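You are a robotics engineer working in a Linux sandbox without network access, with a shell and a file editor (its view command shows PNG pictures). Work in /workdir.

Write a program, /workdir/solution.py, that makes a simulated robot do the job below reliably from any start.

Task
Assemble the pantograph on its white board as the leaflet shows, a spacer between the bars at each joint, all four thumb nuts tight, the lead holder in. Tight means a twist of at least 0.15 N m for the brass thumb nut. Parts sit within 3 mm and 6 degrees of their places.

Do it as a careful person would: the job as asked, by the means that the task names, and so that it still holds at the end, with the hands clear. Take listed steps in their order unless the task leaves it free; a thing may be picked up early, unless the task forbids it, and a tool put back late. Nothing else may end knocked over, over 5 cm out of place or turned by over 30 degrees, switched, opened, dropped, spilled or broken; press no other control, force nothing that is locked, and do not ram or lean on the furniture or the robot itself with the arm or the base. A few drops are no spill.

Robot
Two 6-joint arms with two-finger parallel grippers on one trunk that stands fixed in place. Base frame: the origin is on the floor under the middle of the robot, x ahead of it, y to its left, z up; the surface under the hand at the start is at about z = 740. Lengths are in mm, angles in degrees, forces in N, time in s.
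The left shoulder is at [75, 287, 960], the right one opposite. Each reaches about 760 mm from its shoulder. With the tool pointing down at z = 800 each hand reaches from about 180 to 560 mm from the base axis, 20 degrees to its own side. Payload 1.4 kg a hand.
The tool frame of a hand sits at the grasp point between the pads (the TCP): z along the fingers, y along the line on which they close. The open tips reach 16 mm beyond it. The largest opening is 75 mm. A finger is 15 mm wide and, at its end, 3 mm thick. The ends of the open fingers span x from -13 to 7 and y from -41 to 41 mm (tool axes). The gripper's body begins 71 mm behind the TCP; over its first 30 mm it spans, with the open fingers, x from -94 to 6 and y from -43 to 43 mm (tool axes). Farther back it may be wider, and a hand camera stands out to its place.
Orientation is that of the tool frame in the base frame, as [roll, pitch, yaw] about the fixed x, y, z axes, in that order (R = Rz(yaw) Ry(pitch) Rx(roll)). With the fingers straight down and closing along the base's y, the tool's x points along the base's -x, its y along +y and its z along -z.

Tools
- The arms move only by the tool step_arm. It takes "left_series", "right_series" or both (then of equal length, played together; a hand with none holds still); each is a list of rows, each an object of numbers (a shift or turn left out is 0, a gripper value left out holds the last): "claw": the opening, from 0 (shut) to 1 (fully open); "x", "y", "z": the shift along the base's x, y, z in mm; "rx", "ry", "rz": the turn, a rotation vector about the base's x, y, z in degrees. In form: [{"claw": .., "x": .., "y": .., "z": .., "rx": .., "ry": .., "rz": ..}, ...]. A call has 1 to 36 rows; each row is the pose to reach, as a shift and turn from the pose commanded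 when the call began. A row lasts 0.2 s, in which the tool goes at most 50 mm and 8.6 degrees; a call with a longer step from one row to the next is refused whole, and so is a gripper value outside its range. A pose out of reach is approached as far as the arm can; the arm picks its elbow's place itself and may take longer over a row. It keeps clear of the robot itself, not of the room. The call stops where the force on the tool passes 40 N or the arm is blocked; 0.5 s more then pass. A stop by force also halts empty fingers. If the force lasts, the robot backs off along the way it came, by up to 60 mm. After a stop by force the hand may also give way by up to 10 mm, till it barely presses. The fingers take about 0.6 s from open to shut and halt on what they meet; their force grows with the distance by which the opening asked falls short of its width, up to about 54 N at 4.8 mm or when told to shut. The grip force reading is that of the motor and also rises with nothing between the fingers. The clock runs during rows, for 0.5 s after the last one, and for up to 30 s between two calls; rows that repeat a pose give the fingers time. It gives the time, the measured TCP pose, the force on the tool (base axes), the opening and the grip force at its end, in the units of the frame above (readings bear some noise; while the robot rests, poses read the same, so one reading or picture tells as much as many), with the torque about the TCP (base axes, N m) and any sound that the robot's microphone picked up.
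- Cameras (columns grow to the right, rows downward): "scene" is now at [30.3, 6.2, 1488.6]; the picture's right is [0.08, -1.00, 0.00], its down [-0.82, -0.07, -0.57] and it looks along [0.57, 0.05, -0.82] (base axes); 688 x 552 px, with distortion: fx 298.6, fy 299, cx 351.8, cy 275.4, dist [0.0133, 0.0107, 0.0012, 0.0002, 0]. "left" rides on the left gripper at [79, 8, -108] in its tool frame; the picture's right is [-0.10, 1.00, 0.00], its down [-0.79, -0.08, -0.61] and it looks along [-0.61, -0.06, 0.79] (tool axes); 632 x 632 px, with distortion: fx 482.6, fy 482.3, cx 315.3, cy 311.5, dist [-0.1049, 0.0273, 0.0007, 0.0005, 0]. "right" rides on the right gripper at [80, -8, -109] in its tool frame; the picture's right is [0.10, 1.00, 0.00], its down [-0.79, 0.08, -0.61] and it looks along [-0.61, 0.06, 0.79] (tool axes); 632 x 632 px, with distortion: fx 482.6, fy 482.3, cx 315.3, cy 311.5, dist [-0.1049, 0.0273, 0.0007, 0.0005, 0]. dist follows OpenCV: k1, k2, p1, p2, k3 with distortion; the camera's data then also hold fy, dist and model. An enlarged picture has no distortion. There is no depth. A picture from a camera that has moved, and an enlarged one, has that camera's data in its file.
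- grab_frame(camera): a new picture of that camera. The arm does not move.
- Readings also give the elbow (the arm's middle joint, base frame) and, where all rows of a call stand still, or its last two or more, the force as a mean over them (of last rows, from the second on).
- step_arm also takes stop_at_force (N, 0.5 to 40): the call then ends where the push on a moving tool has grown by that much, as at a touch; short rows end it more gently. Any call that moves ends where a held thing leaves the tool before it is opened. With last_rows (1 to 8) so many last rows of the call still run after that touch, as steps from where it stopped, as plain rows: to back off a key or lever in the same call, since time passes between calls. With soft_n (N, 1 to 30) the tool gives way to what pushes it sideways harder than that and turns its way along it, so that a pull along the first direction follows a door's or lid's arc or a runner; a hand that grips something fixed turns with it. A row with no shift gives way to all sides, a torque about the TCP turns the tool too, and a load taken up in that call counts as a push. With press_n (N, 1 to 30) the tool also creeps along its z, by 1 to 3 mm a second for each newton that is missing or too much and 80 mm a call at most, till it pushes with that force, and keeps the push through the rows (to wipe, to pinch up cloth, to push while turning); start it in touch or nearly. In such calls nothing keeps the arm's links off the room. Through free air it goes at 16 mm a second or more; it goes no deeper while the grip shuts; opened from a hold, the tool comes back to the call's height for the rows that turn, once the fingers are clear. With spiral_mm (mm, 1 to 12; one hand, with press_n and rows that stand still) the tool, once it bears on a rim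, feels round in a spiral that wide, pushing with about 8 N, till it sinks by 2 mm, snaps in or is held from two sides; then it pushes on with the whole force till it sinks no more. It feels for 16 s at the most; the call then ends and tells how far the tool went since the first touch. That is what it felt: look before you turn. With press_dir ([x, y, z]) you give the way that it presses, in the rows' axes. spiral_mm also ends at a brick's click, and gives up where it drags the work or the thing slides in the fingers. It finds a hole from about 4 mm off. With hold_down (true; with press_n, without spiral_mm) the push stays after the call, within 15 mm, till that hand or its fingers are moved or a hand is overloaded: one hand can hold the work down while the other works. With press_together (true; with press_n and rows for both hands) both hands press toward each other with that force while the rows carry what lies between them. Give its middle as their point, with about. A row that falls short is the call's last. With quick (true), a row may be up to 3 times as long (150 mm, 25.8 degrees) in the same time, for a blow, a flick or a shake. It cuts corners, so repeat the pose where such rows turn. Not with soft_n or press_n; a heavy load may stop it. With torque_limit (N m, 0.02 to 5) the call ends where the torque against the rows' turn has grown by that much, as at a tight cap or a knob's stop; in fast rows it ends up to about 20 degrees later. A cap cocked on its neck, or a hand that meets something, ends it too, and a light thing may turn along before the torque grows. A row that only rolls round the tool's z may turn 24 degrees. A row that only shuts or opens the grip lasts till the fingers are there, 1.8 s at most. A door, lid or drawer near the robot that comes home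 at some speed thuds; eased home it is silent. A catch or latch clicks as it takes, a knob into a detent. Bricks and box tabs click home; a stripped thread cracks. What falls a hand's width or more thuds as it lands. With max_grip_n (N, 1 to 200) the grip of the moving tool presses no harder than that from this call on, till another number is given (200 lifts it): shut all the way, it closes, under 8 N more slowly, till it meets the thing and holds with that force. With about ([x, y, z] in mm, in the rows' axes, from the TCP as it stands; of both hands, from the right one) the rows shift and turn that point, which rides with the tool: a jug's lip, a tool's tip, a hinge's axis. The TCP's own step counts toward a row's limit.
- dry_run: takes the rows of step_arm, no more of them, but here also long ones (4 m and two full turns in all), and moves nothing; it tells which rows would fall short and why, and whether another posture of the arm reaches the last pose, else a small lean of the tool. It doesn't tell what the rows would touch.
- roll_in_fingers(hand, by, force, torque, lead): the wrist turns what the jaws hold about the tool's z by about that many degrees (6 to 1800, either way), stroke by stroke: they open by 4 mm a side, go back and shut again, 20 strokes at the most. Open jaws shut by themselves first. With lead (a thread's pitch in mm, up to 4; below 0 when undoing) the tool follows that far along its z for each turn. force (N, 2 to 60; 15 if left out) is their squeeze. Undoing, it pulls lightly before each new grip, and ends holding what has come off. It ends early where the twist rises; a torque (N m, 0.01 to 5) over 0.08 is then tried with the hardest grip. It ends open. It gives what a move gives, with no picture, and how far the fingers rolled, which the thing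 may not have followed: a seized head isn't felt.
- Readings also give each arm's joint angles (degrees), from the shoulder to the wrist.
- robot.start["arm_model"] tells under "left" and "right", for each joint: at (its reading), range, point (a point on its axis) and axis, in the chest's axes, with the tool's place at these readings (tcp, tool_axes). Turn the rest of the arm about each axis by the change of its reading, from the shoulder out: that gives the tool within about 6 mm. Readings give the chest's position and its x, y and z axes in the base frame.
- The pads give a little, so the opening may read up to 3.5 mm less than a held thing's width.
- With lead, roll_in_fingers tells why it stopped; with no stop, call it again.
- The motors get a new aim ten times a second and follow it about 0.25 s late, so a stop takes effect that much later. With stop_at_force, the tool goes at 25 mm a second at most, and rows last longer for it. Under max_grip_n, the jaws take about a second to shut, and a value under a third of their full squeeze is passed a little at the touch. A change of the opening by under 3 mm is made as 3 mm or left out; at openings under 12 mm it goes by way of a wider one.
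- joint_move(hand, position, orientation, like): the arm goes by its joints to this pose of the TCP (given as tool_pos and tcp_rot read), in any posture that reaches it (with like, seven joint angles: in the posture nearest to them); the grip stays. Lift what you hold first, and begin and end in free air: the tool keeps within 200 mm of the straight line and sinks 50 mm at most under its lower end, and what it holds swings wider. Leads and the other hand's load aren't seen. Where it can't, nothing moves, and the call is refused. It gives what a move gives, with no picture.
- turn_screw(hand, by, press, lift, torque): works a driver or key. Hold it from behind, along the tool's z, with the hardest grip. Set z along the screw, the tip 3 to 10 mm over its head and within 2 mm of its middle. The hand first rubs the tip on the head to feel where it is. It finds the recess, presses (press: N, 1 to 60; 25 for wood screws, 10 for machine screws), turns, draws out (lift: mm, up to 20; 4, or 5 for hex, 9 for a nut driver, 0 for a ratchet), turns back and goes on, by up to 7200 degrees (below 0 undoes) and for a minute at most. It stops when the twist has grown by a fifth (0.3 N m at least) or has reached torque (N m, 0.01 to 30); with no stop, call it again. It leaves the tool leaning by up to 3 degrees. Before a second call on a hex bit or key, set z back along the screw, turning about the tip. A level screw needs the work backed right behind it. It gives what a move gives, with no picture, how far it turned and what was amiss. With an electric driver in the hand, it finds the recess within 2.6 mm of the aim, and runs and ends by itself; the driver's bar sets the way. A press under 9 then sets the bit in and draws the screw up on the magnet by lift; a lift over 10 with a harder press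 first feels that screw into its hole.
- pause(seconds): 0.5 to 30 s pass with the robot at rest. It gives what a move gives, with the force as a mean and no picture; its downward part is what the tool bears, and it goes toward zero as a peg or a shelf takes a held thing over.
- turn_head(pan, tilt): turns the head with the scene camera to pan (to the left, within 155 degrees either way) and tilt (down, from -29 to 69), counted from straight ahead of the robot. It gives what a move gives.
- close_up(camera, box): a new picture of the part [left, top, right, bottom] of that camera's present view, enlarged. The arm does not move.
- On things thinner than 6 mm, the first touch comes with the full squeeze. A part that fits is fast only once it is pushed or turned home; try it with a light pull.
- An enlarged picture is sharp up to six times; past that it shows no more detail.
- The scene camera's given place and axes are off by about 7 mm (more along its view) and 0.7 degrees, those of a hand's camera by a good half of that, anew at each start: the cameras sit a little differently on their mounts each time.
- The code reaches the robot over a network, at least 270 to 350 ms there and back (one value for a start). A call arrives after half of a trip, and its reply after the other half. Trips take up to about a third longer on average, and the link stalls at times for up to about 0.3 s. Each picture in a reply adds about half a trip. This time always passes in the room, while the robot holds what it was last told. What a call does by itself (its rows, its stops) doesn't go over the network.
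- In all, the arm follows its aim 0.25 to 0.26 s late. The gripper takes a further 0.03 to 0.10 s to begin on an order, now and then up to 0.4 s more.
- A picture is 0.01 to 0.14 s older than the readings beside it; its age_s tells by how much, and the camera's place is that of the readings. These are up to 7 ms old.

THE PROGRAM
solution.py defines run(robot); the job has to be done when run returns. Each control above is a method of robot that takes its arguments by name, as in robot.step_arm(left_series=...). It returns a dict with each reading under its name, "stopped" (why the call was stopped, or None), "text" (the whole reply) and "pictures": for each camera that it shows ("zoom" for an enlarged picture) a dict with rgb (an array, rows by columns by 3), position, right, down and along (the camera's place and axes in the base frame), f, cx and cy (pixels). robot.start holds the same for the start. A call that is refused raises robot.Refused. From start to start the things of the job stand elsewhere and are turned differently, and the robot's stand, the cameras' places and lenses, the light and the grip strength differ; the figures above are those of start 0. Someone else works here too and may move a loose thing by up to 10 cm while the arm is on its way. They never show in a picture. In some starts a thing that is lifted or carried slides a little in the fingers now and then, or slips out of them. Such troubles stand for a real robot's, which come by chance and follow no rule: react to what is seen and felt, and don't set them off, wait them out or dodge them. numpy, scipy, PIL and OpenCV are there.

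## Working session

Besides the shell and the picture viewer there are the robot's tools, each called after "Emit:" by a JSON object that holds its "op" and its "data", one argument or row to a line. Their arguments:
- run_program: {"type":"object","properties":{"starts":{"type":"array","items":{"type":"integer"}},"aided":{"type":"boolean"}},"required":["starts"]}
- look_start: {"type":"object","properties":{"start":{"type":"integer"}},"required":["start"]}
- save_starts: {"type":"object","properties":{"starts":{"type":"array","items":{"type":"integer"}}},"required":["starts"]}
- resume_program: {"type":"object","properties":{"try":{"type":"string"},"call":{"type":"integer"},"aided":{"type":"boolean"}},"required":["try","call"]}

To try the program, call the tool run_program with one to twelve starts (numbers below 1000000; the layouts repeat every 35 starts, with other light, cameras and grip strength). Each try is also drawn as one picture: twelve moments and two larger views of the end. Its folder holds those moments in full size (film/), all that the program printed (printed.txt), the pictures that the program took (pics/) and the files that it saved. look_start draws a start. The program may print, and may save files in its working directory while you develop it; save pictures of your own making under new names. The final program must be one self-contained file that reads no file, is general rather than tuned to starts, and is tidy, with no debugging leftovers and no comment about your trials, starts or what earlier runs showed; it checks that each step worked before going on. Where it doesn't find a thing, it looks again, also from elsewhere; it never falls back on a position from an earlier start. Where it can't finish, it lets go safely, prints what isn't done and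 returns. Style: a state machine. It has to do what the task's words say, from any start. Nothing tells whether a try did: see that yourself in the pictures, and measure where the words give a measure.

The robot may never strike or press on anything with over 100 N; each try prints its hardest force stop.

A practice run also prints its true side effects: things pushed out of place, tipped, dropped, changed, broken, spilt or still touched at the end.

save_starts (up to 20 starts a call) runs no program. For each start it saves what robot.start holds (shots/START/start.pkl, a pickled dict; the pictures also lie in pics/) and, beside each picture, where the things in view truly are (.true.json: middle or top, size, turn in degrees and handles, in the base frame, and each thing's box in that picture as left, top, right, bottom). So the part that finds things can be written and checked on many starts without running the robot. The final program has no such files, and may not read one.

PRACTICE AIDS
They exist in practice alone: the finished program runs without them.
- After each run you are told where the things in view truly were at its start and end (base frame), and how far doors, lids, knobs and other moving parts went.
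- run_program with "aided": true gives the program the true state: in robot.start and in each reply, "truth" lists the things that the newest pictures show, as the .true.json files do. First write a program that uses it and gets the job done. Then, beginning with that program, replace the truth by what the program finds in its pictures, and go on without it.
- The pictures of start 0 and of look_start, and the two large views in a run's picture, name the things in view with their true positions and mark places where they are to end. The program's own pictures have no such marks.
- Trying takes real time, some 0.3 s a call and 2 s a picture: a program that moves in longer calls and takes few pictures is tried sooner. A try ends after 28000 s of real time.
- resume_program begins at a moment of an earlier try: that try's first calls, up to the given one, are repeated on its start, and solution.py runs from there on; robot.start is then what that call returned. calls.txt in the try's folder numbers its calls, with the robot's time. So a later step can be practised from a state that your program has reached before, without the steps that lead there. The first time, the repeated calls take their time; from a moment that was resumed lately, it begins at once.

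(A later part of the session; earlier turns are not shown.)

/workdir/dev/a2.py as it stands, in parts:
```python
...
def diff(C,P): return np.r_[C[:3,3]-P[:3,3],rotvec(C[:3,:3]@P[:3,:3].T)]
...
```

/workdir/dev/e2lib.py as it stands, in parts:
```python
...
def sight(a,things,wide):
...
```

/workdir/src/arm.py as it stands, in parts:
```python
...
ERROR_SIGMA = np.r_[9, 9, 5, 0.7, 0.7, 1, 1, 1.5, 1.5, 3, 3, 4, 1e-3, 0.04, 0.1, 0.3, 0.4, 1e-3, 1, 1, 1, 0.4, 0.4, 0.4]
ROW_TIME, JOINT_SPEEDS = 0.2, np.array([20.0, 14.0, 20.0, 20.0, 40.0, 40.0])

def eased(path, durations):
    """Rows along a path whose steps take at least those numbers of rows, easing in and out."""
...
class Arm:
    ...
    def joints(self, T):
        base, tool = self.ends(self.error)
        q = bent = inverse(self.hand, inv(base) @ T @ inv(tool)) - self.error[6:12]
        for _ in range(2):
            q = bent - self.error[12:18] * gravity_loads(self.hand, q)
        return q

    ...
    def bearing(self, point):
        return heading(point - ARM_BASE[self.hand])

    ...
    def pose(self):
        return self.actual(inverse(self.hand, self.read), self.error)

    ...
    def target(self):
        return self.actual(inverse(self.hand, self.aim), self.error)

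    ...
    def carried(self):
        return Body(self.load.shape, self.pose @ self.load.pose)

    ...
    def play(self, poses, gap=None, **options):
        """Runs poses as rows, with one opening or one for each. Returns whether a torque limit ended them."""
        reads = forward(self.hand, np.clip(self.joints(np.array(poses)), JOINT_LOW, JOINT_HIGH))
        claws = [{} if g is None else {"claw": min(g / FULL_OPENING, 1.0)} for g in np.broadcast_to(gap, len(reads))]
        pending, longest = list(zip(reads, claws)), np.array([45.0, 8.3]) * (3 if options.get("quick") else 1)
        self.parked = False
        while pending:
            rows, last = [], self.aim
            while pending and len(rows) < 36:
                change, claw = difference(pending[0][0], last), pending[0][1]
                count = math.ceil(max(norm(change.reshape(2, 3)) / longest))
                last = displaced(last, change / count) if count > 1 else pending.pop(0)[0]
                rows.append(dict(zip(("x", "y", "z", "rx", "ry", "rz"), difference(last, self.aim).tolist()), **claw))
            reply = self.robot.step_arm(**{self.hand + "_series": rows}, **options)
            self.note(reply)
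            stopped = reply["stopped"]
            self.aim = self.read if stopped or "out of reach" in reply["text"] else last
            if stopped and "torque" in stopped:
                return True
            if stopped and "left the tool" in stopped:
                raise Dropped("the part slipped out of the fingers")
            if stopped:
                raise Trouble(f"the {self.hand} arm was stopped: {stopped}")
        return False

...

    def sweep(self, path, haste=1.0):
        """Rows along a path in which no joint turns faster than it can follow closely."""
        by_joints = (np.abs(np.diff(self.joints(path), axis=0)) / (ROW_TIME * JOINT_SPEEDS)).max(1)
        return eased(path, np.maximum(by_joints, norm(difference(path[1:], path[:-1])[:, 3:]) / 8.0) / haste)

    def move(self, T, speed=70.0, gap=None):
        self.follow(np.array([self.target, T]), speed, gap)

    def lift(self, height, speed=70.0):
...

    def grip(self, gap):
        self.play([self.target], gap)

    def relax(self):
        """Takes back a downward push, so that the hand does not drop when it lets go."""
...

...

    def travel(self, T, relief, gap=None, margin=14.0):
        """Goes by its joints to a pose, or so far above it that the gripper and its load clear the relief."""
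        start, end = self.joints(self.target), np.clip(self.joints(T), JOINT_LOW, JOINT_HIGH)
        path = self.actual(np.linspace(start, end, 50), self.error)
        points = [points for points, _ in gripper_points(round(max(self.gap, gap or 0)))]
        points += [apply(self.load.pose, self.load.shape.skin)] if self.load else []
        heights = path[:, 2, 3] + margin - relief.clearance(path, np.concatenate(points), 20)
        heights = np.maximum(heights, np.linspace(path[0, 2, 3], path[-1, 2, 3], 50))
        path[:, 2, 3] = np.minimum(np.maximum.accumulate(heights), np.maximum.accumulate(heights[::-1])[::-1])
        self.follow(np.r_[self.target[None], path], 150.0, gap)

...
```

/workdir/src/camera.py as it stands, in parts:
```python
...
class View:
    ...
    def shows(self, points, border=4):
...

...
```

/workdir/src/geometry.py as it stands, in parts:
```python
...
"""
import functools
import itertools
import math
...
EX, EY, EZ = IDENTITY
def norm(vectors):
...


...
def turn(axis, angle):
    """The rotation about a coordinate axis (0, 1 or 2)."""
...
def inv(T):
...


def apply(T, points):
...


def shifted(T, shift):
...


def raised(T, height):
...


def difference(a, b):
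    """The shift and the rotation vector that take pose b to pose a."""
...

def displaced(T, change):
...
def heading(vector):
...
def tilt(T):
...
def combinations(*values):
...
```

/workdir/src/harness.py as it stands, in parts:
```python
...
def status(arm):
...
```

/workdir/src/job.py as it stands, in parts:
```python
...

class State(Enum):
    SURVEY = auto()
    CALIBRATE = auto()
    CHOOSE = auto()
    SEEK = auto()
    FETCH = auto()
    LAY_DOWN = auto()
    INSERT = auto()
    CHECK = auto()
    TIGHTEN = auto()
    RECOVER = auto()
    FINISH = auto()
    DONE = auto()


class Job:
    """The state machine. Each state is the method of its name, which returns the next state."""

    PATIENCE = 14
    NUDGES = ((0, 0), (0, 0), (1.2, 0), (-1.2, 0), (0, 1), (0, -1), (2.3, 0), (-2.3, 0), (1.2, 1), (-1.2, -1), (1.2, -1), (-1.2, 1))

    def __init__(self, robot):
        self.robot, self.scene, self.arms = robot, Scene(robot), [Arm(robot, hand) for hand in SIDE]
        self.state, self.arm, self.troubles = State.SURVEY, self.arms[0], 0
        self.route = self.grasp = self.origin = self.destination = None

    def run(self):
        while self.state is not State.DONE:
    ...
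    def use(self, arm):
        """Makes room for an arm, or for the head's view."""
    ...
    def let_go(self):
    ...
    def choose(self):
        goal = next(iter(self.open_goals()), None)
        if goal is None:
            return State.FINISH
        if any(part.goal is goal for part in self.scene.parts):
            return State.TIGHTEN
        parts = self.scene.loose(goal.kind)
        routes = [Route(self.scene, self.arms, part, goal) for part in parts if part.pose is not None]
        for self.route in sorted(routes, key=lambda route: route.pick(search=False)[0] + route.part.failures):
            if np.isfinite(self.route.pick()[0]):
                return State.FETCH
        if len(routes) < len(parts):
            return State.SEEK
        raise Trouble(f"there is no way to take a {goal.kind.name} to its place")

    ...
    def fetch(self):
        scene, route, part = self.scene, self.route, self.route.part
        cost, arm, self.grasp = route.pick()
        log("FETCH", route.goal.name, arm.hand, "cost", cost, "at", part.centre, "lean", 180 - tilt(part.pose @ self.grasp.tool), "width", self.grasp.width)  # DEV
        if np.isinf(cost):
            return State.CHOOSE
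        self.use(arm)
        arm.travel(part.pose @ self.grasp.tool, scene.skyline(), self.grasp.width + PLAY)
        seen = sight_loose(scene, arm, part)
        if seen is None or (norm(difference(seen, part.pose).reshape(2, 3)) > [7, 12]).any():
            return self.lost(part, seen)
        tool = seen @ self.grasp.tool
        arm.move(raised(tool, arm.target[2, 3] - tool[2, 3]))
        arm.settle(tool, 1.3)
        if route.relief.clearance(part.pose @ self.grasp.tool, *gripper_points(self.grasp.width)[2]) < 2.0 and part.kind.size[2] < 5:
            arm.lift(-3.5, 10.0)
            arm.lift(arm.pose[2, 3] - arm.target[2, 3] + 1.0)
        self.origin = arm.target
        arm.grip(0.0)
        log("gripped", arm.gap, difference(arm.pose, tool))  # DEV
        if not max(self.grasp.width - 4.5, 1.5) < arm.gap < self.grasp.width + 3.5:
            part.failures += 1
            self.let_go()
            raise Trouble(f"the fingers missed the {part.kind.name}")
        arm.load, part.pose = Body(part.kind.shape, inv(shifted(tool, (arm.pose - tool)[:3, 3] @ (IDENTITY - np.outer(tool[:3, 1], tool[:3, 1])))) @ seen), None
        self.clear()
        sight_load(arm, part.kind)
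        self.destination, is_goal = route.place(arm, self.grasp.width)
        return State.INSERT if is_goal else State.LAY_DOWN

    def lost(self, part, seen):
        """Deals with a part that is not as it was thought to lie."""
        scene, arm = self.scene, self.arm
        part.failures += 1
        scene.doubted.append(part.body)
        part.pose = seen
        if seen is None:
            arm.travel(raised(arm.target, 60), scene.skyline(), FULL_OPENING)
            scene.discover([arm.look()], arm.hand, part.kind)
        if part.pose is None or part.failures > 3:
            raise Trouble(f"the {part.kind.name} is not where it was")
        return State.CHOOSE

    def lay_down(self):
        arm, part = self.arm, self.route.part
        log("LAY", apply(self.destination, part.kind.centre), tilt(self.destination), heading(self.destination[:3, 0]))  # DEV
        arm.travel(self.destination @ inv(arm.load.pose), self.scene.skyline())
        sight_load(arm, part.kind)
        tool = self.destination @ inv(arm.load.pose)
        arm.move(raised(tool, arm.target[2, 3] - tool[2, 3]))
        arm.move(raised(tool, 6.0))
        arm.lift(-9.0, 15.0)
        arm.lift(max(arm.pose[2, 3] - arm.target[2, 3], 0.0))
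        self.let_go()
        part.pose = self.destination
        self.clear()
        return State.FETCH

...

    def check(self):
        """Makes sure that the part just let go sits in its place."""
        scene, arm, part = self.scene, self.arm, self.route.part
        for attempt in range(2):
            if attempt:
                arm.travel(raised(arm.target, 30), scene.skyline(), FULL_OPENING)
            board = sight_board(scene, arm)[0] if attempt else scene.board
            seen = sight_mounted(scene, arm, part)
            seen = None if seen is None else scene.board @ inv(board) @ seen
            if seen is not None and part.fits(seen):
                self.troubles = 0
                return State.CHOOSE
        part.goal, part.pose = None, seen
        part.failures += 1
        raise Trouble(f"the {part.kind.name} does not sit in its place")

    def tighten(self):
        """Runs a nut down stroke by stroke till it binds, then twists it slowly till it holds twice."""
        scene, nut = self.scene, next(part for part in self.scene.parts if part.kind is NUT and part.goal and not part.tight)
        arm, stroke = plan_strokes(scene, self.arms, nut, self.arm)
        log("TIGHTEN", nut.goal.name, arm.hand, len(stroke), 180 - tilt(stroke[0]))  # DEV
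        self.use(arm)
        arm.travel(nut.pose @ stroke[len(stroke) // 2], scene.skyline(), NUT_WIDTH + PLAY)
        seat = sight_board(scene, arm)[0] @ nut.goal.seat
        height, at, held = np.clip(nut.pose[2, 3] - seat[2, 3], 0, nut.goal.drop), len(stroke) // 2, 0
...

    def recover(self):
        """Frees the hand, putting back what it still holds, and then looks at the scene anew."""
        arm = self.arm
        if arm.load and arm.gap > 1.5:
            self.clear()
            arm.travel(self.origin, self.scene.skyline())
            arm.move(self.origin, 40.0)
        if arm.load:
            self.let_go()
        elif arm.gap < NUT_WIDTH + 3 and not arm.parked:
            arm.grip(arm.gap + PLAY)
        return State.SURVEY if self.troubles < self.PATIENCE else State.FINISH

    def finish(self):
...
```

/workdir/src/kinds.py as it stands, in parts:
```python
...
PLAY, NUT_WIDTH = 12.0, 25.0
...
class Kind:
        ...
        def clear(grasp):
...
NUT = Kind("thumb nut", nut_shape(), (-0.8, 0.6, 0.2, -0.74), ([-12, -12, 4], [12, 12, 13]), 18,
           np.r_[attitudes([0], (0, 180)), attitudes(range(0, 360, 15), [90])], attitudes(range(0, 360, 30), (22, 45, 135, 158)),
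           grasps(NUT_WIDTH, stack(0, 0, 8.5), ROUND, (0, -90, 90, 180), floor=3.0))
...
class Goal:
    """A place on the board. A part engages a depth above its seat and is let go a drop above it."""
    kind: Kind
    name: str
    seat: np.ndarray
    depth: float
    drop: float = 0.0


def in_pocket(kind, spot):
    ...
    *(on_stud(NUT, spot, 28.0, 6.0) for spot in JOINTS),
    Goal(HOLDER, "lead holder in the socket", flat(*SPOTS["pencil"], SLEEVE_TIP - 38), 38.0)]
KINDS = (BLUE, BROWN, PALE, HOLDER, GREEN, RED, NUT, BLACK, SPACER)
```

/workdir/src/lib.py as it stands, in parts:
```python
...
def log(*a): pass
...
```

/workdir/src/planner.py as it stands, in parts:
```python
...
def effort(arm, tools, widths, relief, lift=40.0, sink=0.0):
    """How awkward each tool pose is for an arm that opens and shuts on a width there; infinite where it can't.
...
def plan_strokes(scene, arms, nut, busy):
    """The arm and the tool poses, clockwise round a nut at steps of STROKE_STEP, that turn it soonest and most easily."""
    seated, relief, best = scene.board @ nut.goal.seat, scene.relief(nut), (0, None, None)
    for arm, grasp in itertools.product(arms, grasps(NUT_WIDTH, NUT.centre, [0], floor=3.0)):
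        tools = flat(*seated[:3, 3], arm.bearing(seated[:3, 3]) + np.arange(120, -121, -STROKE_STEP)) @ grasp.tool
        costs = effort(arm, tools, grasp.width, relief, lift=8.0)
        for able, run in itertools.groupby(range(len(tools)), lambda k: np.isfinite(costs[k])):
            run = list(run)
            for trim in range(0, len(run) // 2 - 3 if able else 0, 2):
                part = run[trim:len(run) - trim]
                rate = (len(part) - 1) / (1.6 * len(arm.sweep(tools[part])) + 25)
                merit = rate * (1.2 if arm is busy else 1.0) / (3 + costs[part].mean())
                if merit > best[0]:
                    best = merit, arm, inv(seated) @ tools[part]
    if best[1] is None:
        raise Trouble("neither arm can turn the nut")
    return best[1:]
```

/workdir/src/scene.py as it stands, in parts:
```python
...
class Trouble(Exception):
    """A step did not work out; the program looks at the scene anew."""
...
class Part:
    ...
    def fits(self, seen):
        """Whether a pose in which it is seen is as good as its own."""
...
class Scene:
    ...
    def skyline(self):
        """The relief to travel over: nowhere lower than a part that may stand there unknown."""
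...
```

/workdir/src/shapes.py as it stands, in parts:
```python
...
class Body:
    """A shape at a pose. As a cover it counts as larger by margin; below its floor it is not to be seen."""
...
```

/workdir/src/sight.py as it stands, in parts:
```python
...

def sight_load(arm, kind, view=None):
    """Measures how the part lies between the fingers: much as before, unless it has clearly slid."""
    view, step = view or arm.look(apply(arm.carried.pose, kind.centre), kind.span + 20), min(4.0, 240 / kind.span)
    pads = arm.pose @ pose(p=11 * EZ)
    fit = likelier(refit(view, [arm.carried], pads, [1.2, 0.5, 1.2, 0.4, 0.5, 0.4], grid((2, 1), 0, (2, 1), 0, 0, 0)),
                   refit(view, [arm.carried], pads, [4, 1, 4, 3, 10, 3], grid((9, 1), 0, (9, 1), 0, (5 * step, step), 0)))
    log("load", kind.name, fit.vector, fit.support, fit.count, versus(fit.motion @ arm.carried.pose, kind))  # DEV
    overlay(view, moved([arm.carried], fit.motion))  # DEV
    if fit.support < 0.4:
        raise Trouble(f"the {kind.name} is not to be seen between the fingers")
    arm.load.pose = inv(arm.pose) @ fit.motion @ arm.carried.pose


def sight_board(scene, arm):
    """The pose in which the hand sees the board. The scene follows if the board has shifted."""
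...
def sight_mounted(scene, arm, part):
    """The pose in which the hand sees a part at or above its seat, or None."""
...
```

```bash
cd /workdir; ls exp runs; cat exp/common.py; cat exp/e2.py; tail -n 70 runs/023*/log.txt | cut -c1-230
```

```text
exp:
common.py
e1.py
e2.py

runs:
003_start9
004_start9
005_start10
006_start10
007_start10
007_start3
008_start0
008_start1
008_start12
008_start13
008_start19
008_start25
008_start3
008_start32
008_start4
008_start5
008_start7
008_start9
009_start31
010_start31
011_start31
012_start31
013_start31
014_start31
015_start31
016_start31
017_start31
018_start31
019_start31
020_start31
021_start23
021_start31
022_start23
023_start23
scene=job.scene
nut=next(p for p in scene.parts if p.kind is NUT and p.goal and not p.tight)
arm=job.arm
def truth(tag,pic=True):
    seat=scene.board@nut.goal.seat
    if pic:
        v=arm.look(seat[:3,3],90); cv2.imwrite(f'ov_{SPY.calls:04d}.jpg',v.rgb[...,::-1])
    out=[]
    for t in SPY.last_truth:
        if ('nut' in t['name'] or 'pivot' in t['name'] or 'blue' in t['name']) and norm(np.array(t['centre'][:2])-seat[:2,3])<130: out.append((t['name'][:7],t['centre'],t['yaw'],t['tilt']))
    log(tag,out,status(arm),'err',difference(arm.pose,arm.target))
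def rub_pose(pitch,floor=2.5):
    seat=scene.board@nut.goal.seat
    R=tool_rot(arm.bearing(seat[:3,3]),pitch)
    T=pose(R,seat[:3,3]-R@[FINGER_NEAR,0,FINGER_TIP])
    return raised(T,floor)
def rub(T,A,B,n,passrows=3,switch=1):
    R=turn(2,arm.bearing(T[:3,3]))
    pts=[]
    for s in (1,-1):
        pts+=[(-s*A,-s*B*(2*(k+1)/switch-1)) for k in range(switch)]
        pts+=[(-s*A+s*2*A*(k+1)/passrows,-s*B) for k in range(passrows)]
    arm.play([shifted(T,R@[u,v,0]) for u,v in pts*n]+[shifted(T,R@[-A,0,0])])
def short(tag,pic=True):
    seat=scene.board@nut.goal.seat
    if pic:
        v=arm.look(seat[:3,3],90); cv2.imwrite(f'ov_{SPY.calls:04d}.jpg',v.rgb[...,::-1])
    out=[]
    for t in SPY.last_truth:
        if ('nut' in t['name'] or 'pivot' in t['name']) and norm(np.array(t['centre'][:2])-seat[:2,3])<30: out.append((t['name'][:5],*[int(c) for c in t['centre']],int(t['yaw']),t['tilt']))
    log(tag,*out,status(arm),'err',difference(arm.pose,arm.target))
def tool_at(pitch,angle,height):
    seat=scene.board@nut.goal.seat
    g=grasps(NUT_WIDTH,NUT.centre,[0],floor=3.0)[PITCHES.index(pitch)]
    return flat(*seat[:2,3],seat[2,3]+height,arm.bearing(seat[:3,3])+np.asarray(angle,float))@g.tool
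def timed(pitch,a,b,speeds,acc=3):
    ang=np.linspace(a,b,60); q=arm.joints(tool_at(pitch,ang,3))
    marks=np.r_[0,np.cumsum((np.abs(np.diff(q,axis=0))/(0.2*np.array(speeds))).max(1))]
    count=math.ceil(marks[-1])+acc-1
    pace=np.minimum(np.minimum(np.arange(1,count+1),np.arange(count,0,-1)),acc)
    return np.interp(marks[-1]*np.cumsum(pace)/pace.sum(),marks,ang)
exec(open('/workdir/exp/common.py').read())
arm.travel(tool_at(44,0,6),scene.skyline(),37.0)
seen=sight_board(scene,arm)
h=6.0; at=0
arm.move(tool_at(44,0,h)); short('start')
SLOW,MID,FAST=(12,8,12,12,30,30),(20,14,20,20,40,40),(30,25,35,35,60,60)
for pitch,half,speeds,pre in ((44,25,SLOW,3),(44,25,SLOW,3),(44,25,MID,3),(44,25,MID,3),(44,32,MID,3),(44,32,MID,5),(44,32,SLOW,1),(48,40,SLOW,3),(48,40,MID,3),(48,40,MID,5),(48,44,FAST,1)):
    arm.play(tool_at(pitch,np.r_[timed(pitch,at,half,FAST,2),half],h),quick=True)
    short('  back',False)
    arm.grip(0.0); short('  grip',False)
    ang=timed(pitch,half,-half,speeds)
    stopped=arm.play(tool_at(pitch,np.r_[half,ang],h-pre),torque_limit=0.1)
    short(f'stroke p{pitch} {2*half} {speeds[2]} pre{pre} rows {len(ang)} stop {stopped}')
    at=-half; h-=2*half/360
    arm.play([tool_at(pitch,at,h)],35.0); short('  open')
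job.state=State.DONE
[449 830s] board [ 0.4 -0.2 -0.3  0.1 -0.   0.1] 0.93 1254
[451 833s] start ('black', 630, -1, 773, 2, 0) ('brass', 630, -1, 796, -131, 0) F[1.2, -0.2, 0.3] T[-0.02, -0.01, -0.02] gap 36.5 err [ 0.9 -0.1  2.4 -0.   0.  -0. ]
[452 836s]   back ('black', 630, -1, 773, 2, 0) ('brass', 630, -1, 796, -131, 0) F[-2.9, -0.7, 0.2] T[-0.01, -0.04, -0.02] gap 36.5 err [ 1.5  0.3  1.8  0.3 -0.2 -0.1]
[453 837s]   grip ('black', 630, -1, 773, 2, 0) ('brass', 630, -1, 796, -131, 0) F[-3.4, -1.5, 0.4] T[0.0, -0.05, 0.03] gap 23.6 err [ 1.6  0.   1.6  0.1 -0.1 -0.1]
[455 841s] stroke p44 50 12 pre3 rows 12 stop False ('black', 631, -2, 774, 1, 2) ('brass', 631, -3, 796, -180, 2) F[-4.3, -0.8, 1.8] T[-0.05, 0.02, 0.05] gap 23.6 err [ 1.1 -0.2  4.1 -0.1 -0.1  0.6]
[457 843s]   open ('black', 630, -1, 773, 2, 0) ('brass', 630, -1, 796, -179, 0) F[-3.1, -2.5, -0.7] T[0.03, 0.0, 0.03] gap 35.3 err [ 0.4 -0.5  0.2 -0.1 -0.1  0.3]
[458 845s]   back ('black', 630, -1, 773, 2, 0) ('brass', 630, -1, 796, -179, 0) F[0.6, 0.7, -0.1] T[-0.01, 0.01, -0.02] gap 35.3 err [ 0.9  0.   0.9  0.3 -0.4 -0.2]
[459 846s]   grip ('black', 630, -1, 773, 2, 0) ('brass', 630, -1, 796, -179, 0) F[-3.5, -1.4, -0.9] T[-0.01, -0.02, -0.03] gap 23.6 err [ 1.  -0.   1.5  0.2  0.  -0.3]
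[461 850s] stroke p44 50 12 pre3 rows 12 stop False ('black', 631, -2, 774, 1, 2) ('brass', 631, -3, 796, 132, 2) F[-4.3, -2.7, 1.7] T[-0.04, 0.03, 0.03] gap 23.2 err [ 0.6 -0.9  4.3 -0.2 -0.   0.5]
[463 852s]   open ('black', 630, -2, 773, 2, 0) ('brass', 630, -2, 796, 133, 0) F[-1.1, -1.2, 0.3] T[-0.01, 0.03, 0.03] gap 35.3 err [-0.1 -0.5  0.9 -0.4  0.   0.4]
[464 855s]   back ('black', 630, -2, 773, 2, 0) ('brass', 630, -2, 796, 133, 0) F[4.6, 1.0, -0.2] T[-0.01, 0.05, -0.07] gap 35.3 err [ 1.5 -0.8  2.5  0.  -0.4 -0.3]
[465 856s]   grip ('black', 630, -2, 773, 2, 0) ('brass', 630, -2, 796, 133, 0) F[3.6, 1.0, 2.1] T[-0.09, 0.03, -0.02] gap 23.6 err [ 0.5 -0.1  0.7  0.1 -0.4 -0.2]
[467 859s] stroke p44 50 20 pre3 rows 9 stop False ('black', 631, -2, 774, 1, 3) ('brass', 631, -3, 796, 83, 3) F[-4.9, -3.2, 0.3] T[-0.02, 0.02, 0.05] gap 23.6 err [-0.2 -1.1  3.7  0.   0.1  0.3]
[469 861s]   open ('black', 630, -1, 773, 2, 0) ('brass', 630, -1, 796, 84, 0) F[0.4, 0.4, -0.5] T[-0.02, 0.01, -0.01] gap 34.6 err [ 0.8 -0.4  1.  -0.   0.1  0.1]
[470 864s]   back ('black', 630, -1, 773, 2, 0) ('brass', 630, -1, 796, 84, 0) F[5.1, 2.1, -0.1] T[-0.02, 0.09, -0.04] gap 34.6 err [ 1.6 -0.3  1.4  0.  -0.4 -0.4]
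[471 865s]   grip ('black', 630, -1, 773, 2, 0) ('brass', 630, -1, 796, 84, 0) F[-2.8, -0.9, -0.2] T[-0.01, -0.03, 0.01] gap 23.6 err [ 0.8 -0.8  0.4 -0.  -0.2 -0.2]
[473 869s] stroke p44 50 20 pre3 rows 9 stop False ('black', 631, -2, 774, 0, 2) ('brass', 631, -3, 796, 35, 2) F[-4.8, -2.4, 0.8] T[0.0, -0.02, 0.04] gap 23.6 err [-0.2 -0.2  3.5 -0.3 -0.1  0.4]
[475 871s]   open ('black', 630, -1, 773, 1, 0) ('brass', 630, -1, 796, 36, 0) F[-0.2, -0.4, -0.6] T[-0.01, -0.02, 0.0] gap 34.6 err [-1.  -1.1 -0.1 -0.1  0.   0.1]
[476 874s]   back ('black', 630, -1, 773, 1, 0) ('brass', 630, -1, 796, 36, 0) F[-3.9, -0.6, 0.3] T[-0.02, -0.03, -0.04] gap 34.6 err [ 0.9  0.6  2.9 -0.  -0.3 -0.5]
[477 875s]   grip ('black', 630, -1, 773, 1, 0) ('brass', 630, -1, 796, 36, 0) F[-7.3, -2.6, 0.8] T[-0.04, -0.06, 0.0] gap 23.6 err [ 1.   0.2  2.4  0.  -0.  -0.2]
[479 880s] stroke p44 64 20 pre3 rows 12 stop False ('black', 631, -2, 774, 1, 1) ('brass', 631, -2, 796, -27, 1) F[-6.3, -3.8, 3.2] T[-0.06, 0.05, 0.1] gap 23.6 err [ 0.7  0.   5.1 -0.2 -0.5  0.4]
[481 882s]   open ('black', 630, -1, 773, 2, 0) ('brass', 630, -1, 796, -27, 0) F[-2.9, -1.5, 0.6] T[-0.01, -0.01, 0.0] gap 34.6 err [-0.   0.2  1.8 -0.3 -0.2  0.2]
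[482 885s]   back ('black', 630, -1, 773, 2, 0) ('brass', 630, -1, 796, -27, 0) F[-4.8, -2.2, 0.4] T[0.01, -0.02, -0.02] gap 34.6 err [ 0.4  0.   2.3  0.2 -0.3 -0.2]
[483 887s]   grip ('black', 630, -1, 773, 2, 0) ('brass', 630, -1, 796, -27, 0) F[-4.9, -1.1, 0.3] T[0.0, -0.06, 0.01] gap 23.6 err [ 0.2 -0.5  2.3  0.1 -0.1 -0.3]
[485 892s] stroke p44 64 20 pre5 rows 12 stop False ('black', 631, -1, 773, 2, 1) ('brass', 631, -2, 795, -90, 1) F[-7.7, -4.7, 4.4] T[-0.05, 0.04, 0.05] gap 23.6 err [ 1.5 -0.3  6.3 -0.2 -0.6  0.3]
[487 894s]   open ('black', 630, -1, 773, 2, 0) ('brass', 630, -1, 795, -89, 0) F[-4.6, -4.0, 0.3] T[0.01, -0.04, -0.04] gap 35.3 err [-0.1 -1.2  0.8 -0.4 -0.3  0.3]
[488 897s]   back ('black', 630, -1, 773, 2, 0) ('brass', 630, -1, 795, -89, 0) F[-0.1, 0.0, 0.8] T[-0.02, 0.04, 0.01] gap 35.3 err [ 0.2 -0.5  1.8  0.3 -0.4 -0.4]
[489 898s]   grip ('black', 630, -1, 773, 2, 0) ('brass', 630, -1, 795, -89, 0) F[-4.6, -2.1, -0.5] T[0.03, -0.03, -0.04] gap 23.6 err [ 0.1 -0.6  1.3  0.4 -0.  -0. ]
[491 904s] stroke p44 64 12 pre1 rows 17 stop False ('black', 630, -2, 774, 0, 1) ('brass', 631, -2, 795, -153, 1) F[1.6, 1.8, 1.3] T[-0.04, 0.05, 0.03] gap 23.6 err [-0.3  0.6  3.   0.3 -0.   0.3]
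[493 905s]   open ('black', 630, -1, 773, 0, 0) ('brass', 630, -1, 795, -152, 0) F[-3.9, -1.9, 0.4] T[0.03, -0.01, 0.01] gap 35.3 err [ 0.9  0.7  2.6 -0.  -0.2  0.1]
[494 908s]   back ('black', 630, -1, 773, 0, 0) ('brass', 630, -1, 795, -152, 0) F[-2.7, -0.4, 0.4] T[-0.01, -0.03, 0.0] gap 35.3 err [ 1.7 -0.1  1.8  0.2 -0.1 -0.4]
[495 910s]   grip ('black', 630, -1, 773, 0, 0) ('brass', 630, -1, 795, -152, 0) F[0.3, 0.5, 0.1] T[-0.02, 0.04, -0.05] gap 23.2 err [ 1.5  0.2  1.6  0.4 -0.2 -0. ]
[497 918s] stroke p48 80 12 pre3 rows 25 stop False ('black', 631, -2, 774, 0, 2) ('brass', 631, -2, 795, 130, 2) F[-4.0, -4.1, 1.7] T[-0.03, -0.05, 0.01] gap 23.2 err [ 1.6 -0.7  4.5 -0.2 -0.2  0.7]
[499 921s]   open ('black', 630, -1, 773, 1, 0) ('brass', 630, -1, 795, 130, 0) F[1.1, 1.5, -1.5] T[-0.02, 0.0, 0.02] gap 35.3 err [-0.1 -0.4  0.4 -0.2 -0.1  0.1]
[500 924s]   back ('black', 630, -1, 773, 1, 0) ('brass', 630, -1, 795, 130, 0) F[5.1, 1.3, -1.7] T[-0.01, 0.01, -0.01] gap 35.3 err [ 0.6 -0.1  1.   0.2 -0.3 -0.2]
[501 925s]   grip ('black', 630, -1, 773, 1, 0) ('brass', 630, -1, 795, 130, 0) F[-0.2, 0.5, 0.2] T[-0.03, 0.01, -0.01] gap 23.6 err [ 0.3 -0.1  0.2  0.2 -0.2 -0.2]
[503 932s] stroke p48 80 20 pre3 rows 17 stop False ('black', 630, -2, 774, 0, 1) ('brass', 631, -2, 795, 52, 1) F[-4.2, -2.7, 0.8] T[0.01, -0.04, 0.05] gap 23.6 err [ 0.3  0.5  3.  -0.1  0.   0.5]
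[505 934s]   open ('black', 630, -1, 773, 0, 0) ('brass', 630, -1, 795, 52, 0) F[-1.6, -1.0, -0.1] T[0.01, 0.0, 0.05] gap 34.6 err [-0.1  0.2  1.1 -0.   0.   0.2]
[506 938s]   back ('black', 630, -1, 773, 0, 0) ('brass', 630, -1, 795, 52, 0) F[4.3, 2.2, 0.0] T[-0.06, 0.06, -0.06] gap 34.6 err [ 0.8  0.1  2.2  0.2 -0.2 -0.3]
[507 939s]   grip ('black', 630, -1, 773, 0, 0) ('brass', 630, -1, 795, 52, 0) F[1.7, 1.3, 1.3] T[-0.03, 0.02, 0.01] gap 23.6 err [-0.1 -0.3  1.1  0.2 -0.  -0.1]
[509 947s] stroke p48 80 20 pre5 rows 17 stop False ('black', 630, -1, 773, 1, 0) ('brass', 631, -1, 795, -27, 0) F[-5.7, -2.6, 1.9] T[-0.02, 0.0, 0.03] gap 23.6 err [ 1.  -0.5  5.2 -0.1 -0.5  0.4]
[511 949s]   open ('black', 630, -1, 773, 1, 0) ('brass', 630, -1, 795, -27, 0) F[-1.6, -1.2, -0.7] T[-0.03, -0.03, -0.02] gap 34.6 err [-0.2  0.6  0.8 -0.3 -0.1  0.1]
[512 952s]   back ('black', 630, -1, 773, 1, 0) ('brass', 630, -1, 795, -27, 0) F[-6.2, -1.8, 0.4] T[-0.01, -0.02, -0.06] gap 34.6 err [ 1.4  0.4  1.1  0.2 -0.3 -0.1]
[513 954s]   grip ('black', 630, -1, 773, 1, 0) ('brass', 630, -1, 795, -27, 0) F[-3.5, -1.0, 0.8] T[0.01, -0.02, 0.01] gap 23.6 err [ 0.8 -0.1  1.   0.2 -0.1 -0.2]
[515 960s] stroke p48 88 35 pre1 rows 13 stop False ('black', 630, -2, 774, 0, 1) ('brass', 630, -2, 794, -115, 1) F[-5.5, -3.9, 0.7] T[0.06, 0.04, 0.08] gap 23.6 err [ 0.4  0.9  1.6  0.2 -0.2  0.4]
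[517 962s]   open ('black', 630, -1, 773, 0, 0) ('brass', 630, -1, 794, -115, 0) F[-2.1, -1.1, 0.5] T[0.03, -0.01, 0.04] gap 35.3 err [-0.6  0.7  0.5  0.2 -0.1  0.3]
[517 962s] END ['thumb nut on the top joint', 'thumb nut on the left joint', 'thumb nut on the right joint', 'thumb nut on the tracer joint', 'lead holder in the socket']
```

```bash
cd /workdir; cp src/job.py old/job_021.py; python3 - <<'EOF'
import re
p='src/arm.py'; s=open(p).read()
old=s[s.index("    def sweep(self, path, haste=1.0):"):s.index("    def move(self, T, speed=70.0")]
new='''    def paces(self, path):
        """How many rows each step of a path takes if no joint is to turn faster than it can follow closely."""
        by_joints = (np.abs(np.diff(self.joints(path), axis=0)) / (ROW_TIME * JOINT_SPEEDS)).max(1)
        return np.maximum(by_joints, norm(difference(path[1:], path[:-1])[:, 3:]) / 8.0)

'''
s=s.replace(old,new)
s=s.replace('''            if stopped and "left the tool" in stopped:
''','''            if stopped and "left the tool" in stopped:
                self.load = None
''')
s=s.replace("ROW_TIME, JOINT_SPEEDS = 0.2, np.array(","ROW_TIME, MOST_ROWS, JOINT_SPEEDS = 0.2, 36, np.array(").replace("len(rows) < 36","len(rows) < MOST_ROWS")
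s=s.replace('''    def travel(self, T''','''    def approach(self, T):
        """Comes to a pose from above and from its left, so that friction and backlash always act alike."""
        above = raised(T, max(self.target[2, 3] - T[2, 3], 3.5))
        beside = shifted(above, turn(2, self.bearing(T[:3, 3])) @ EY * 4.0)
        descent = np.array([above, T])
        self.play([beside, beside, above, *eased(descent, (above - T)[2:3, 3] / 12.0), T])

    def travel(self, T''')
open(p,'w').write(s)

p='src/planner.py'; s=open(p).read()
old=s[s.index("        costs = effort(arm, tools, grasp.width, relief, lift=8.0)"):s.index("    if best[1] is None:")]
new='''        costs, paces = effort(arm, tools, grasp.width, relief, lift=8.0), arm.paces(tools)
        for first, last in itertools.combinations(np.flatnonzero(np.isfinite(costs)), 2):
            rows = paces[first:last].sum()
            merit = (last - first) / (1.6 * rows + 28) * (1.2 if arm is busy else 1.0) / (3 + costs[first:last + 1].mean())
            if merit > best[0] and last - first > 5 and rows < MOST_ROWS - 5:
                best = merit, arm, inv(seated) @ tools[first:last + 1]
'''
s=s.replace(old,new)
open(p,'w').write(s)

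p='src/sight.py'; s=open(p).read()
s=s.replace('''def sight_load(arm, kind, view=None):
    """Measures how the part lies between the fingers: much as before, unless it has clearly slid."""
    view, step = view or arm.look(''','''def sight_load(arm, kind):
    """Measures how the part lies between the fingers: much as before, unless it has clearly slid. Tells whether it has."""
    view, step = arm.look(''')
s=s.replace('''    arm.load.pose = inv(arm.pose) @ fit.motion @ arm.carried.pose
''','''    arm.load.pose = inv(arm.pose) @ fit.motion @ arm.carried.pose
    return norm(fit.vector) > 2.5
''')
open(p,'w').write(s)

p='src/geometry.py'; s=open(p).read()
s=s.replace("import functools\n","import contextlib\nimport functools\n")
open(p,'w').write(s)

p='src/job.py'; s=open(p).read()
s=s.replace("    FETCH = auto()\n","    FETCH = auto()\n    CARRY = auto()\n").replace("    TIGHTEN = auto()\n","    RUN_DOWN = auto()\n    TIGHTEN = auto()\n")
s=s.replace("        self.route = self.grasp = self.origin = self.destination = None\n","        self.route = self.grasp = self.origin = self.destination = self.nut = self.stroke = None\n")
s=s.replace('''            return State.TIGHTEN
        parts = self''','''            return State.RUN_DOWN
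        parts = self''')
old=s[s.index("        arm.load, part.pose = Body("):s.index("    def lost(self")]
new='''        slip = apply(inv(tool), arm.pose[:3, 3]) * [1, 0, 1]
        arm.load, part.pose = Body(part.kind.shape, pose(p=-slip) @ inv(self.grasp.tool)), None
        self.clear()
        sight_load(arm, part.kind)
        return State.CARRY

'''
s=s.replace(old,new).replace("part.failures > 3","part.failures > 5")
old=s[s.index("    def lay_down(self):"):s.index("    def check(self):")]
new='''    def carry(self):
        """Takes the part over the place that suits the way it is held, and chooses anew if it has slid on the way."""
        arm = self.arm
        for _ in range(3):
            self.destination, is_goal = self.route.place(arm, self.grasp.width)
            log("CARRY", is_goal, apply(self.destination, self.route.part.kind.centre), "lean", 180 - tilt(self.destination @ inv(arm.load.pose)))  # DEV
            arm.travel(self.destination @ inv(arm.load.pose), self.scene.skyline())
            if not sight_load(arm, self.route.part.kind):
                break
        return State.INSERT if is_goal else State.LAY_DOWN

    def lay_down(self):
        arm, tool = self.arm, self.destination @ inv(self.arm.load.pose)
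        arm.move(raised(tool, arm.target[2, 3] - tool[2, 3]))
        arm.move(raised(tool, 6.0))
        arm.lift(-9.0, 15.0)
        arm.relax()
        self.let_go()
        self.route.part.pose = self.destination
        self.clear()
        return State.FETCH

    def insert(self):
        """Lowers the part onto its seat; where it meets something, it backs off, looks and tries beside."""
        scene, arm, goal, part = self.scene, self.arm, self.route.goal, self.route.part
        place, edge = raised(inv(scene.board) @ self.destination, -goal.drop), goal.depth
        with contextlib.suppress(Dropped):
            for nudge in self.NUDGES:
                edge = self.sink(self.line_up(place, nudge, edge), edge)
                if edge is None:
                    break
                sight_load(arm, goal.kind)
            else:
                part.failures += 1
                raise Trouble(f"the {goal.kind.name} does not go in")
            arm.lift(-goal.press, 15.0)
            log("  pressed", difference(arm.carried.pose, scene.board @ place), status(arm))  # DEV
            arm.relax()
        self.let_go()
        part.pose, part.goal = raised(scene.board @ goal.seat, goal.drop * (goal.kind is NUT)), goal
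        self.clear()
        return State.CHECK

    def line_up(self, place, nudge, edge):
        """Holds the part just above an edge, by what the camera shows. Returns the seat's pose as last seen."""
        arm, goal = self.arm, self.route.goal
        leeway = 2.5 if edge < goal.depth - 3 else np.inf
        for look in range(6):
            seat = sight_board(self.scene, arm) @ place
            wanted = shifted(seat, turn(2, arm.bearing(seat[:3, 3])) @ [*nudge, edge + self.HOVER])
            miss = apply(arm.carried.pose, goal.kind.ends) - apply(wanted, goal.kind.ends)
            log("  line", nudge, edge, miss.round(1).tolist(), difference(arm.carried.pose, wanted)[3:])  # DEV
            if norm(miss[:, :2]).max() < 0.6 + 0.1 * look and np.abs(miss[:, 2]).max() < 1.5:
                break
            change = difference(wanted, arm.carried.pose) * min(1.0, leeway / norm(miss).max()) * (0.85 if look else 1.0)
            arm.approach(displaced(arm.target @ arm.load.pose, change) @ inv(arm.load.pose))
        return seat

    def sink(self, seat, edge):
        """Lowers the part past an edge in steps. Returns the height at which it meets something, or None."""
        arm, goal, height = self.arm, self.route.goal, edge + self.HOVER
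        for lower in np.linspace(edge, goal.drop, math.ceil((edge - goal.drop) / 8) + 1)[1:]:
            arm.lift(lower - height, 15.0)
            if goal.kind.long:
                sight_load(arm, goal.kind)
            reached, height = (apply(arm.carried.pose, goal.kind.ends) - apply(seat, goal.kind.ends))[:, 2].max(), lower
            log("  step", lower, "over", reached - lower, "off", difference(arm.carried.pose, seat), status(arm))  # DEV
            if reached > lower + 3.2:
                arm.lift(reached + self.HOVER - lower)
                return min(reached, goal.depth)
        return None

'''
s=s.replace(old,new)
s=s.replace("sight_board(scene, arm)[0] if attempt","sight_board(scene, arm) if attempt")
old=s[s.index("    def tighten(self):"):s.index("    def recover(self):")]
new='''    def run_down(self):
        """Turns a nut down its stud in long, brisk strokes till it binds."""
        scene, self.nut = self.scene, next(part for part in self.scene.parts if part.kind is NUT and part.goal and not part.tight)
        arm, self.stroke = plan_strokes(scene, self.arms, self.nut, self.arm)
        log("TIGHTEN", self.nut.goal.name, arm.hand, len(self.stroke), 180 - tilt(self.stroke[0]))  # DEV
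        middle = self.stroke[len(self.stroke) // 2]
        self.use(arm)
        arm.travel(self.nut.pose @ middle, scene.skyline(), NUT_WIDTH + PLAY)
        sight_board(scene, arm)
        arm.move(self.nut.pose @ middle)
        while not self.twist_nut(0, len(self.stroke), RUNNING_TORQUE):
            pass
        return State.TIGHTEN

    def tighten(self):
        """Twists the nut in short, slow strokes till it has held the full torque twice running."""
        nut, first, held = self.nut, max(len(self.stroke) // 2 - 6, 0), 0
        while held < 2:
            before = nut.turned
            stopped = self.twist_nut(first, first + 13, TIGHT_TORQUE, 2.0)
            held = held + 1 if stopped and (nut.turned - before < 20 or not held) else 0
        self.reach_back(len(self.stroke) // 2)
        nut.pose = self.scene.board @ nut.goal.seat
        self.clear()
        seen = sight_mounted(self.scene, self.arm, nut)
        if seen is None or not nut.fits(seen):
            raise Trouble("the nut binds above its seat")
        nut.tight, self.troubles = True, 0
        return State.CHOOSE

    def reach_back(self, index):
        """Lets the nut go and turns the hand round it to a pose of the stroke."""
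        arm, tools = self.arm, self.nut.pose @ self.stroke
        at = norm(difference(tools, arm.pose)[:, 3:]).argmin()
        here = pose(arm.pose[:3, :3], tools[at, :3, 3])
        path = np.r_[here[None], tools[np.linspace(at, index, abs(at - index) + 1).round().astype(int)]]
        rows = [here, here, *eased(path, arm.paces(path) / 1.7), path[-1]]
        arm.play(rows, [None] + [NUT_WIDTH + PLAY - 2] * (len(rows) - 1), quick=True)

    def twist_nut(self, first, last, torque, slowness=0.0):
        """Turns the nut through a part of the stroke, bearing down on it. Tells whether that met the torque."""
        arm, nut = self.arm, self.nut
        if nut.turned > 360 * (nut.goal.drop + 3):
            nut.turned -= 360
            raise Trouble("the nut turns without binding")
        self.reach_back(first)
        arm.grip(0.0)
        if abs(arm.gap - NUT_WIDTH + 1.5) > 3:
            raise Trouble("the fingers missed the nut")
        start, path = arm.pose, raised(nut.pose, -5.0) @ self.stroke[first:last]
        stopped = arm.play([path[0], *eased(path, np.maximum(arm.paces(path), slowness))], torque_limit=torque)
        nut.turned += (20 - heading((arm.pose @ inv(start))[:3, 0])) % 360 - 20
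        nut.pose = raised(self.scene.board @ nut.goal.seat, max(nut.goal.drop - nut.turned / 360, 0.0))
        log("  stroke", nut.turned, stopped, status(arm), difference(arm.pose, arm.target))  # DEV
        return stopped

'''
s=s.replace(old,new)
s=s.replace("    PATIENCE = 14\n","    PATIENCE, HOVER = 14, 3.0\n")
s=s.replace("class State(Enum):","RUNNING_TORQUE, TIGHT_TORQUE = 0.1, 0.2\n\n\nclass State(Enum):")
s=s.replace('''        if arm.load:
            self.let_go()
        elif arm.gap < NUT_WIDTH + 3 and not arm.parked:
            arm.grip(arm.gap + PLAY)
''','''        if arm.load:
            self.let_go()
        elif arm.gap < NUT_WIDTH + 3 and not arm.parked:
            arm.relax()
            arm.grip(arm.gap + PLAY)
''')
open(p,'w').write(s)

p='src/kinds.py'; s=open(p).read()
s=s.replace('''A part engages a depth above its seat and is let go a drop above it."""''','''A part engages a depth above its seat and is let go a drop above it, after a press that deep."""''')
s=s.replace("    drop: float = 0.0\n","    drop: float = 0.0\n    press: float = 2.0\n")
s=s.replace("SLEEVE_TIP - 38), 38.0)]","SLEEVE_TIP - 38), 38.0, press=8.0)]")
open(p,'w').write(s)
EOF
cat src/t_plan.py; cat dev/layouts.py | head -60; python3 src/build.py dev
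```

```text
import sys; sys.path.insert(0,'/workdir/src')
import lib
from lib import *
lib.log=lambda *a:None
class R: start=pickle.load(open('/workdir/shots/0/start.pkl','rb'))
NAMES={'long brown bar':BROWN,'short pale bar':PALE,'long blue bar':BLUE,'black pivot':BLACK,'white spacer':SPACER,'red tracer pivot':RED,'green pencil socket':GREEN,'orange lead holder':HOLDER,'brass thumb nut':NUT}
def scene_of(n,flip=0,seed=0):
    sc=Scene(None); rng=np.random.default_rng(seed+n)
    if n in SURVEYS and not seed:
        sc.board,m,sc.leaflet,sc.front,ps=pickle.load(open(f'/tmp/scene{n}.pkl','rb'))
        sc.mats={RACK:m[0],STANDS:m[1]}
        for p,T in zip(sc.parts,ps): p.pose=T
        return sc
    L=layout(n); g=lambda nm:[t for t in L if t['name']==nm]
    b=g('pantograph board')[0]; br=g('long brown bar')[0]['centre']
    sc.board=flat(*b['centre'][:2],BOARD_TOP,b['yaw']+90)
    sc.mats={RACK:flat(br[0],br[1]+30,MAT_TOP),STANDS:flat(br[0],br[1]-590,MAT_TOP)}
    sc.leaflet=flat(br[0]+200,br[1]-285,TABLE); sc.front=br[0]-197
    for nm,k in NAMES.items():
        ps=sc.loose(k)
        if k is NUT:
            for p,y in zip(ps,(90,35,-20,-75)): p.pose=sc.mats[STANDS]@flat(-105,y,0)
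            continue
        if k is SPACER:
            for p,y in zip(ps,(90,35,-20,-75)): p.pose=sc.mats[STANDS]@flat(-25,y,8)
            continue
        for p,t in zip(ps,g(nm)):
            s=k.shape.skin; c=(s.min(0)+s.max(0))/2
            Rm=turn(2,t['yaw']+(180*flip if k is BLUE else 0)) if t['tilt']<3 else turn(2,rng.uniform(0,360))@turn(1,90)
            p.pose=pose(Rm,np.array(t['centre'])-Rm@c)
            if t['tilt']>3: p.pose=raised(p.pose,-sc.ground().clearance(p.pose[None],s)[0])
    return sc
def plan(n,flip=0,seed=0,verb=False):
    sc=scene_of(n,flip,seed); arms=[Arm(R,h) for h in SIDE]; out=[]; t0=time.time(); hops=0
    for goal in GOALS:
        routes=[Route(sc,arms,p,goal) for p in sc.loose(goal.kind) if p.pose is not None]
        routes.sort(key=lambda r:r.pick(False)[0])
        for r in routes:
            c,arm,gr=r.pick()
            if np.isfinite(c): break
        s=goal.kind.name.split()[1 if goal.kind in (BLUE,BROWN,PALE,NUT,HOLDER) else 0][:3]+':'
        if not np.isfinite(c):
            s+='FAIL('+('pick' if not np.isfinite(r.efforts(r.part.pose[None])).any() else 'goal' if not np.isfinite(r.holding).any() else 'route')+')'
        else:
          s+=f'{c:.0f}'
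          for _ in range(6):
            c,arm,gr=r.pick()
            arm.load=Body(goal.kind.shape,inv(gr.tool))
            T,done=r.place(arm,gr.width); hops+=1
            s+=arm.hand[0].upper()+f'{180-tilt(r.part.pose@gr.tool):.0f}>{180-tilt(T@gr.tool):.0f}'
            if verb: print(goal.name,arm.hand,r.part.centre,tilt(r.part.pose),'->',apply(T,goal.kind.centre),tilt(T),heading(T[:3,0]),'grasp',gr.tool[:3,3],gr.width,'margins',arm.margin(r.part.pose@gr.tool),arm.margin(T@gr.tool))
            r.part.pose=T
            if done: break
          else: s+='LOOP'
        r.part.pose=sc.board@goal.seat; r.part.goal=goal
        if goal.kind is NUT:
            try:
                a,tools=plan_strokes(sc,arms,r.part,arm); s+=f'/{a.hand[0]}{4*len(tools)-4}p{180-tilt(tools[0]):.0f}r{len(a.sweep(sc.board@goal.seat@tools))}'
            except Trouble: s+='/NOTURN'
        out.append(s)
    print(n,f't{time.time()-t0:.0f} hops{hops}',*out,flush=True)
if __name__=='__main__':
    for n in sys.argv[2:]: plan(int(n),verb=sys.argv[1]=='v',flip=int(sys.argv[1]=='f'))
import json,glob,numpy as np
def layout(n):
    out=[]
    for f in sorted(glob.glob(f'/workdir/shots/{n}/pics/*.true.json')):
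        for t in json.load(open(f))['things']:
            if not any(o['name']==t['name'] and np.allclose(o['centre'],t['centre'],atol=2) for o in out): out.append(t)
    return out
if __name__=='__main__':
    for n in range(35):
        L=layout(n)
        b=[t for t in L if t['name']=='pantograph board'][0]
        br=[t for t in L if t['name']=='long brown bar']
        lf=[t for t in L if 'leaf' in t['name']]
        print(n,len(L),'B',b['centre'][:2],b['yaw']+90,'br',br[0]['centre'][:2] if br else None,'lf',[(t['centre'],t['size'],t['yaw'],t['tilt']) for t in lf],[(t['name'][0],int(t['centre'][0]),int(t['centre'][1]),t['tilt']) for t in L if ('pivot' in t['name'] and 'board' not in t['name'] or 'socket' in t['name']) and t['tilt']>3])
1998 lines
```

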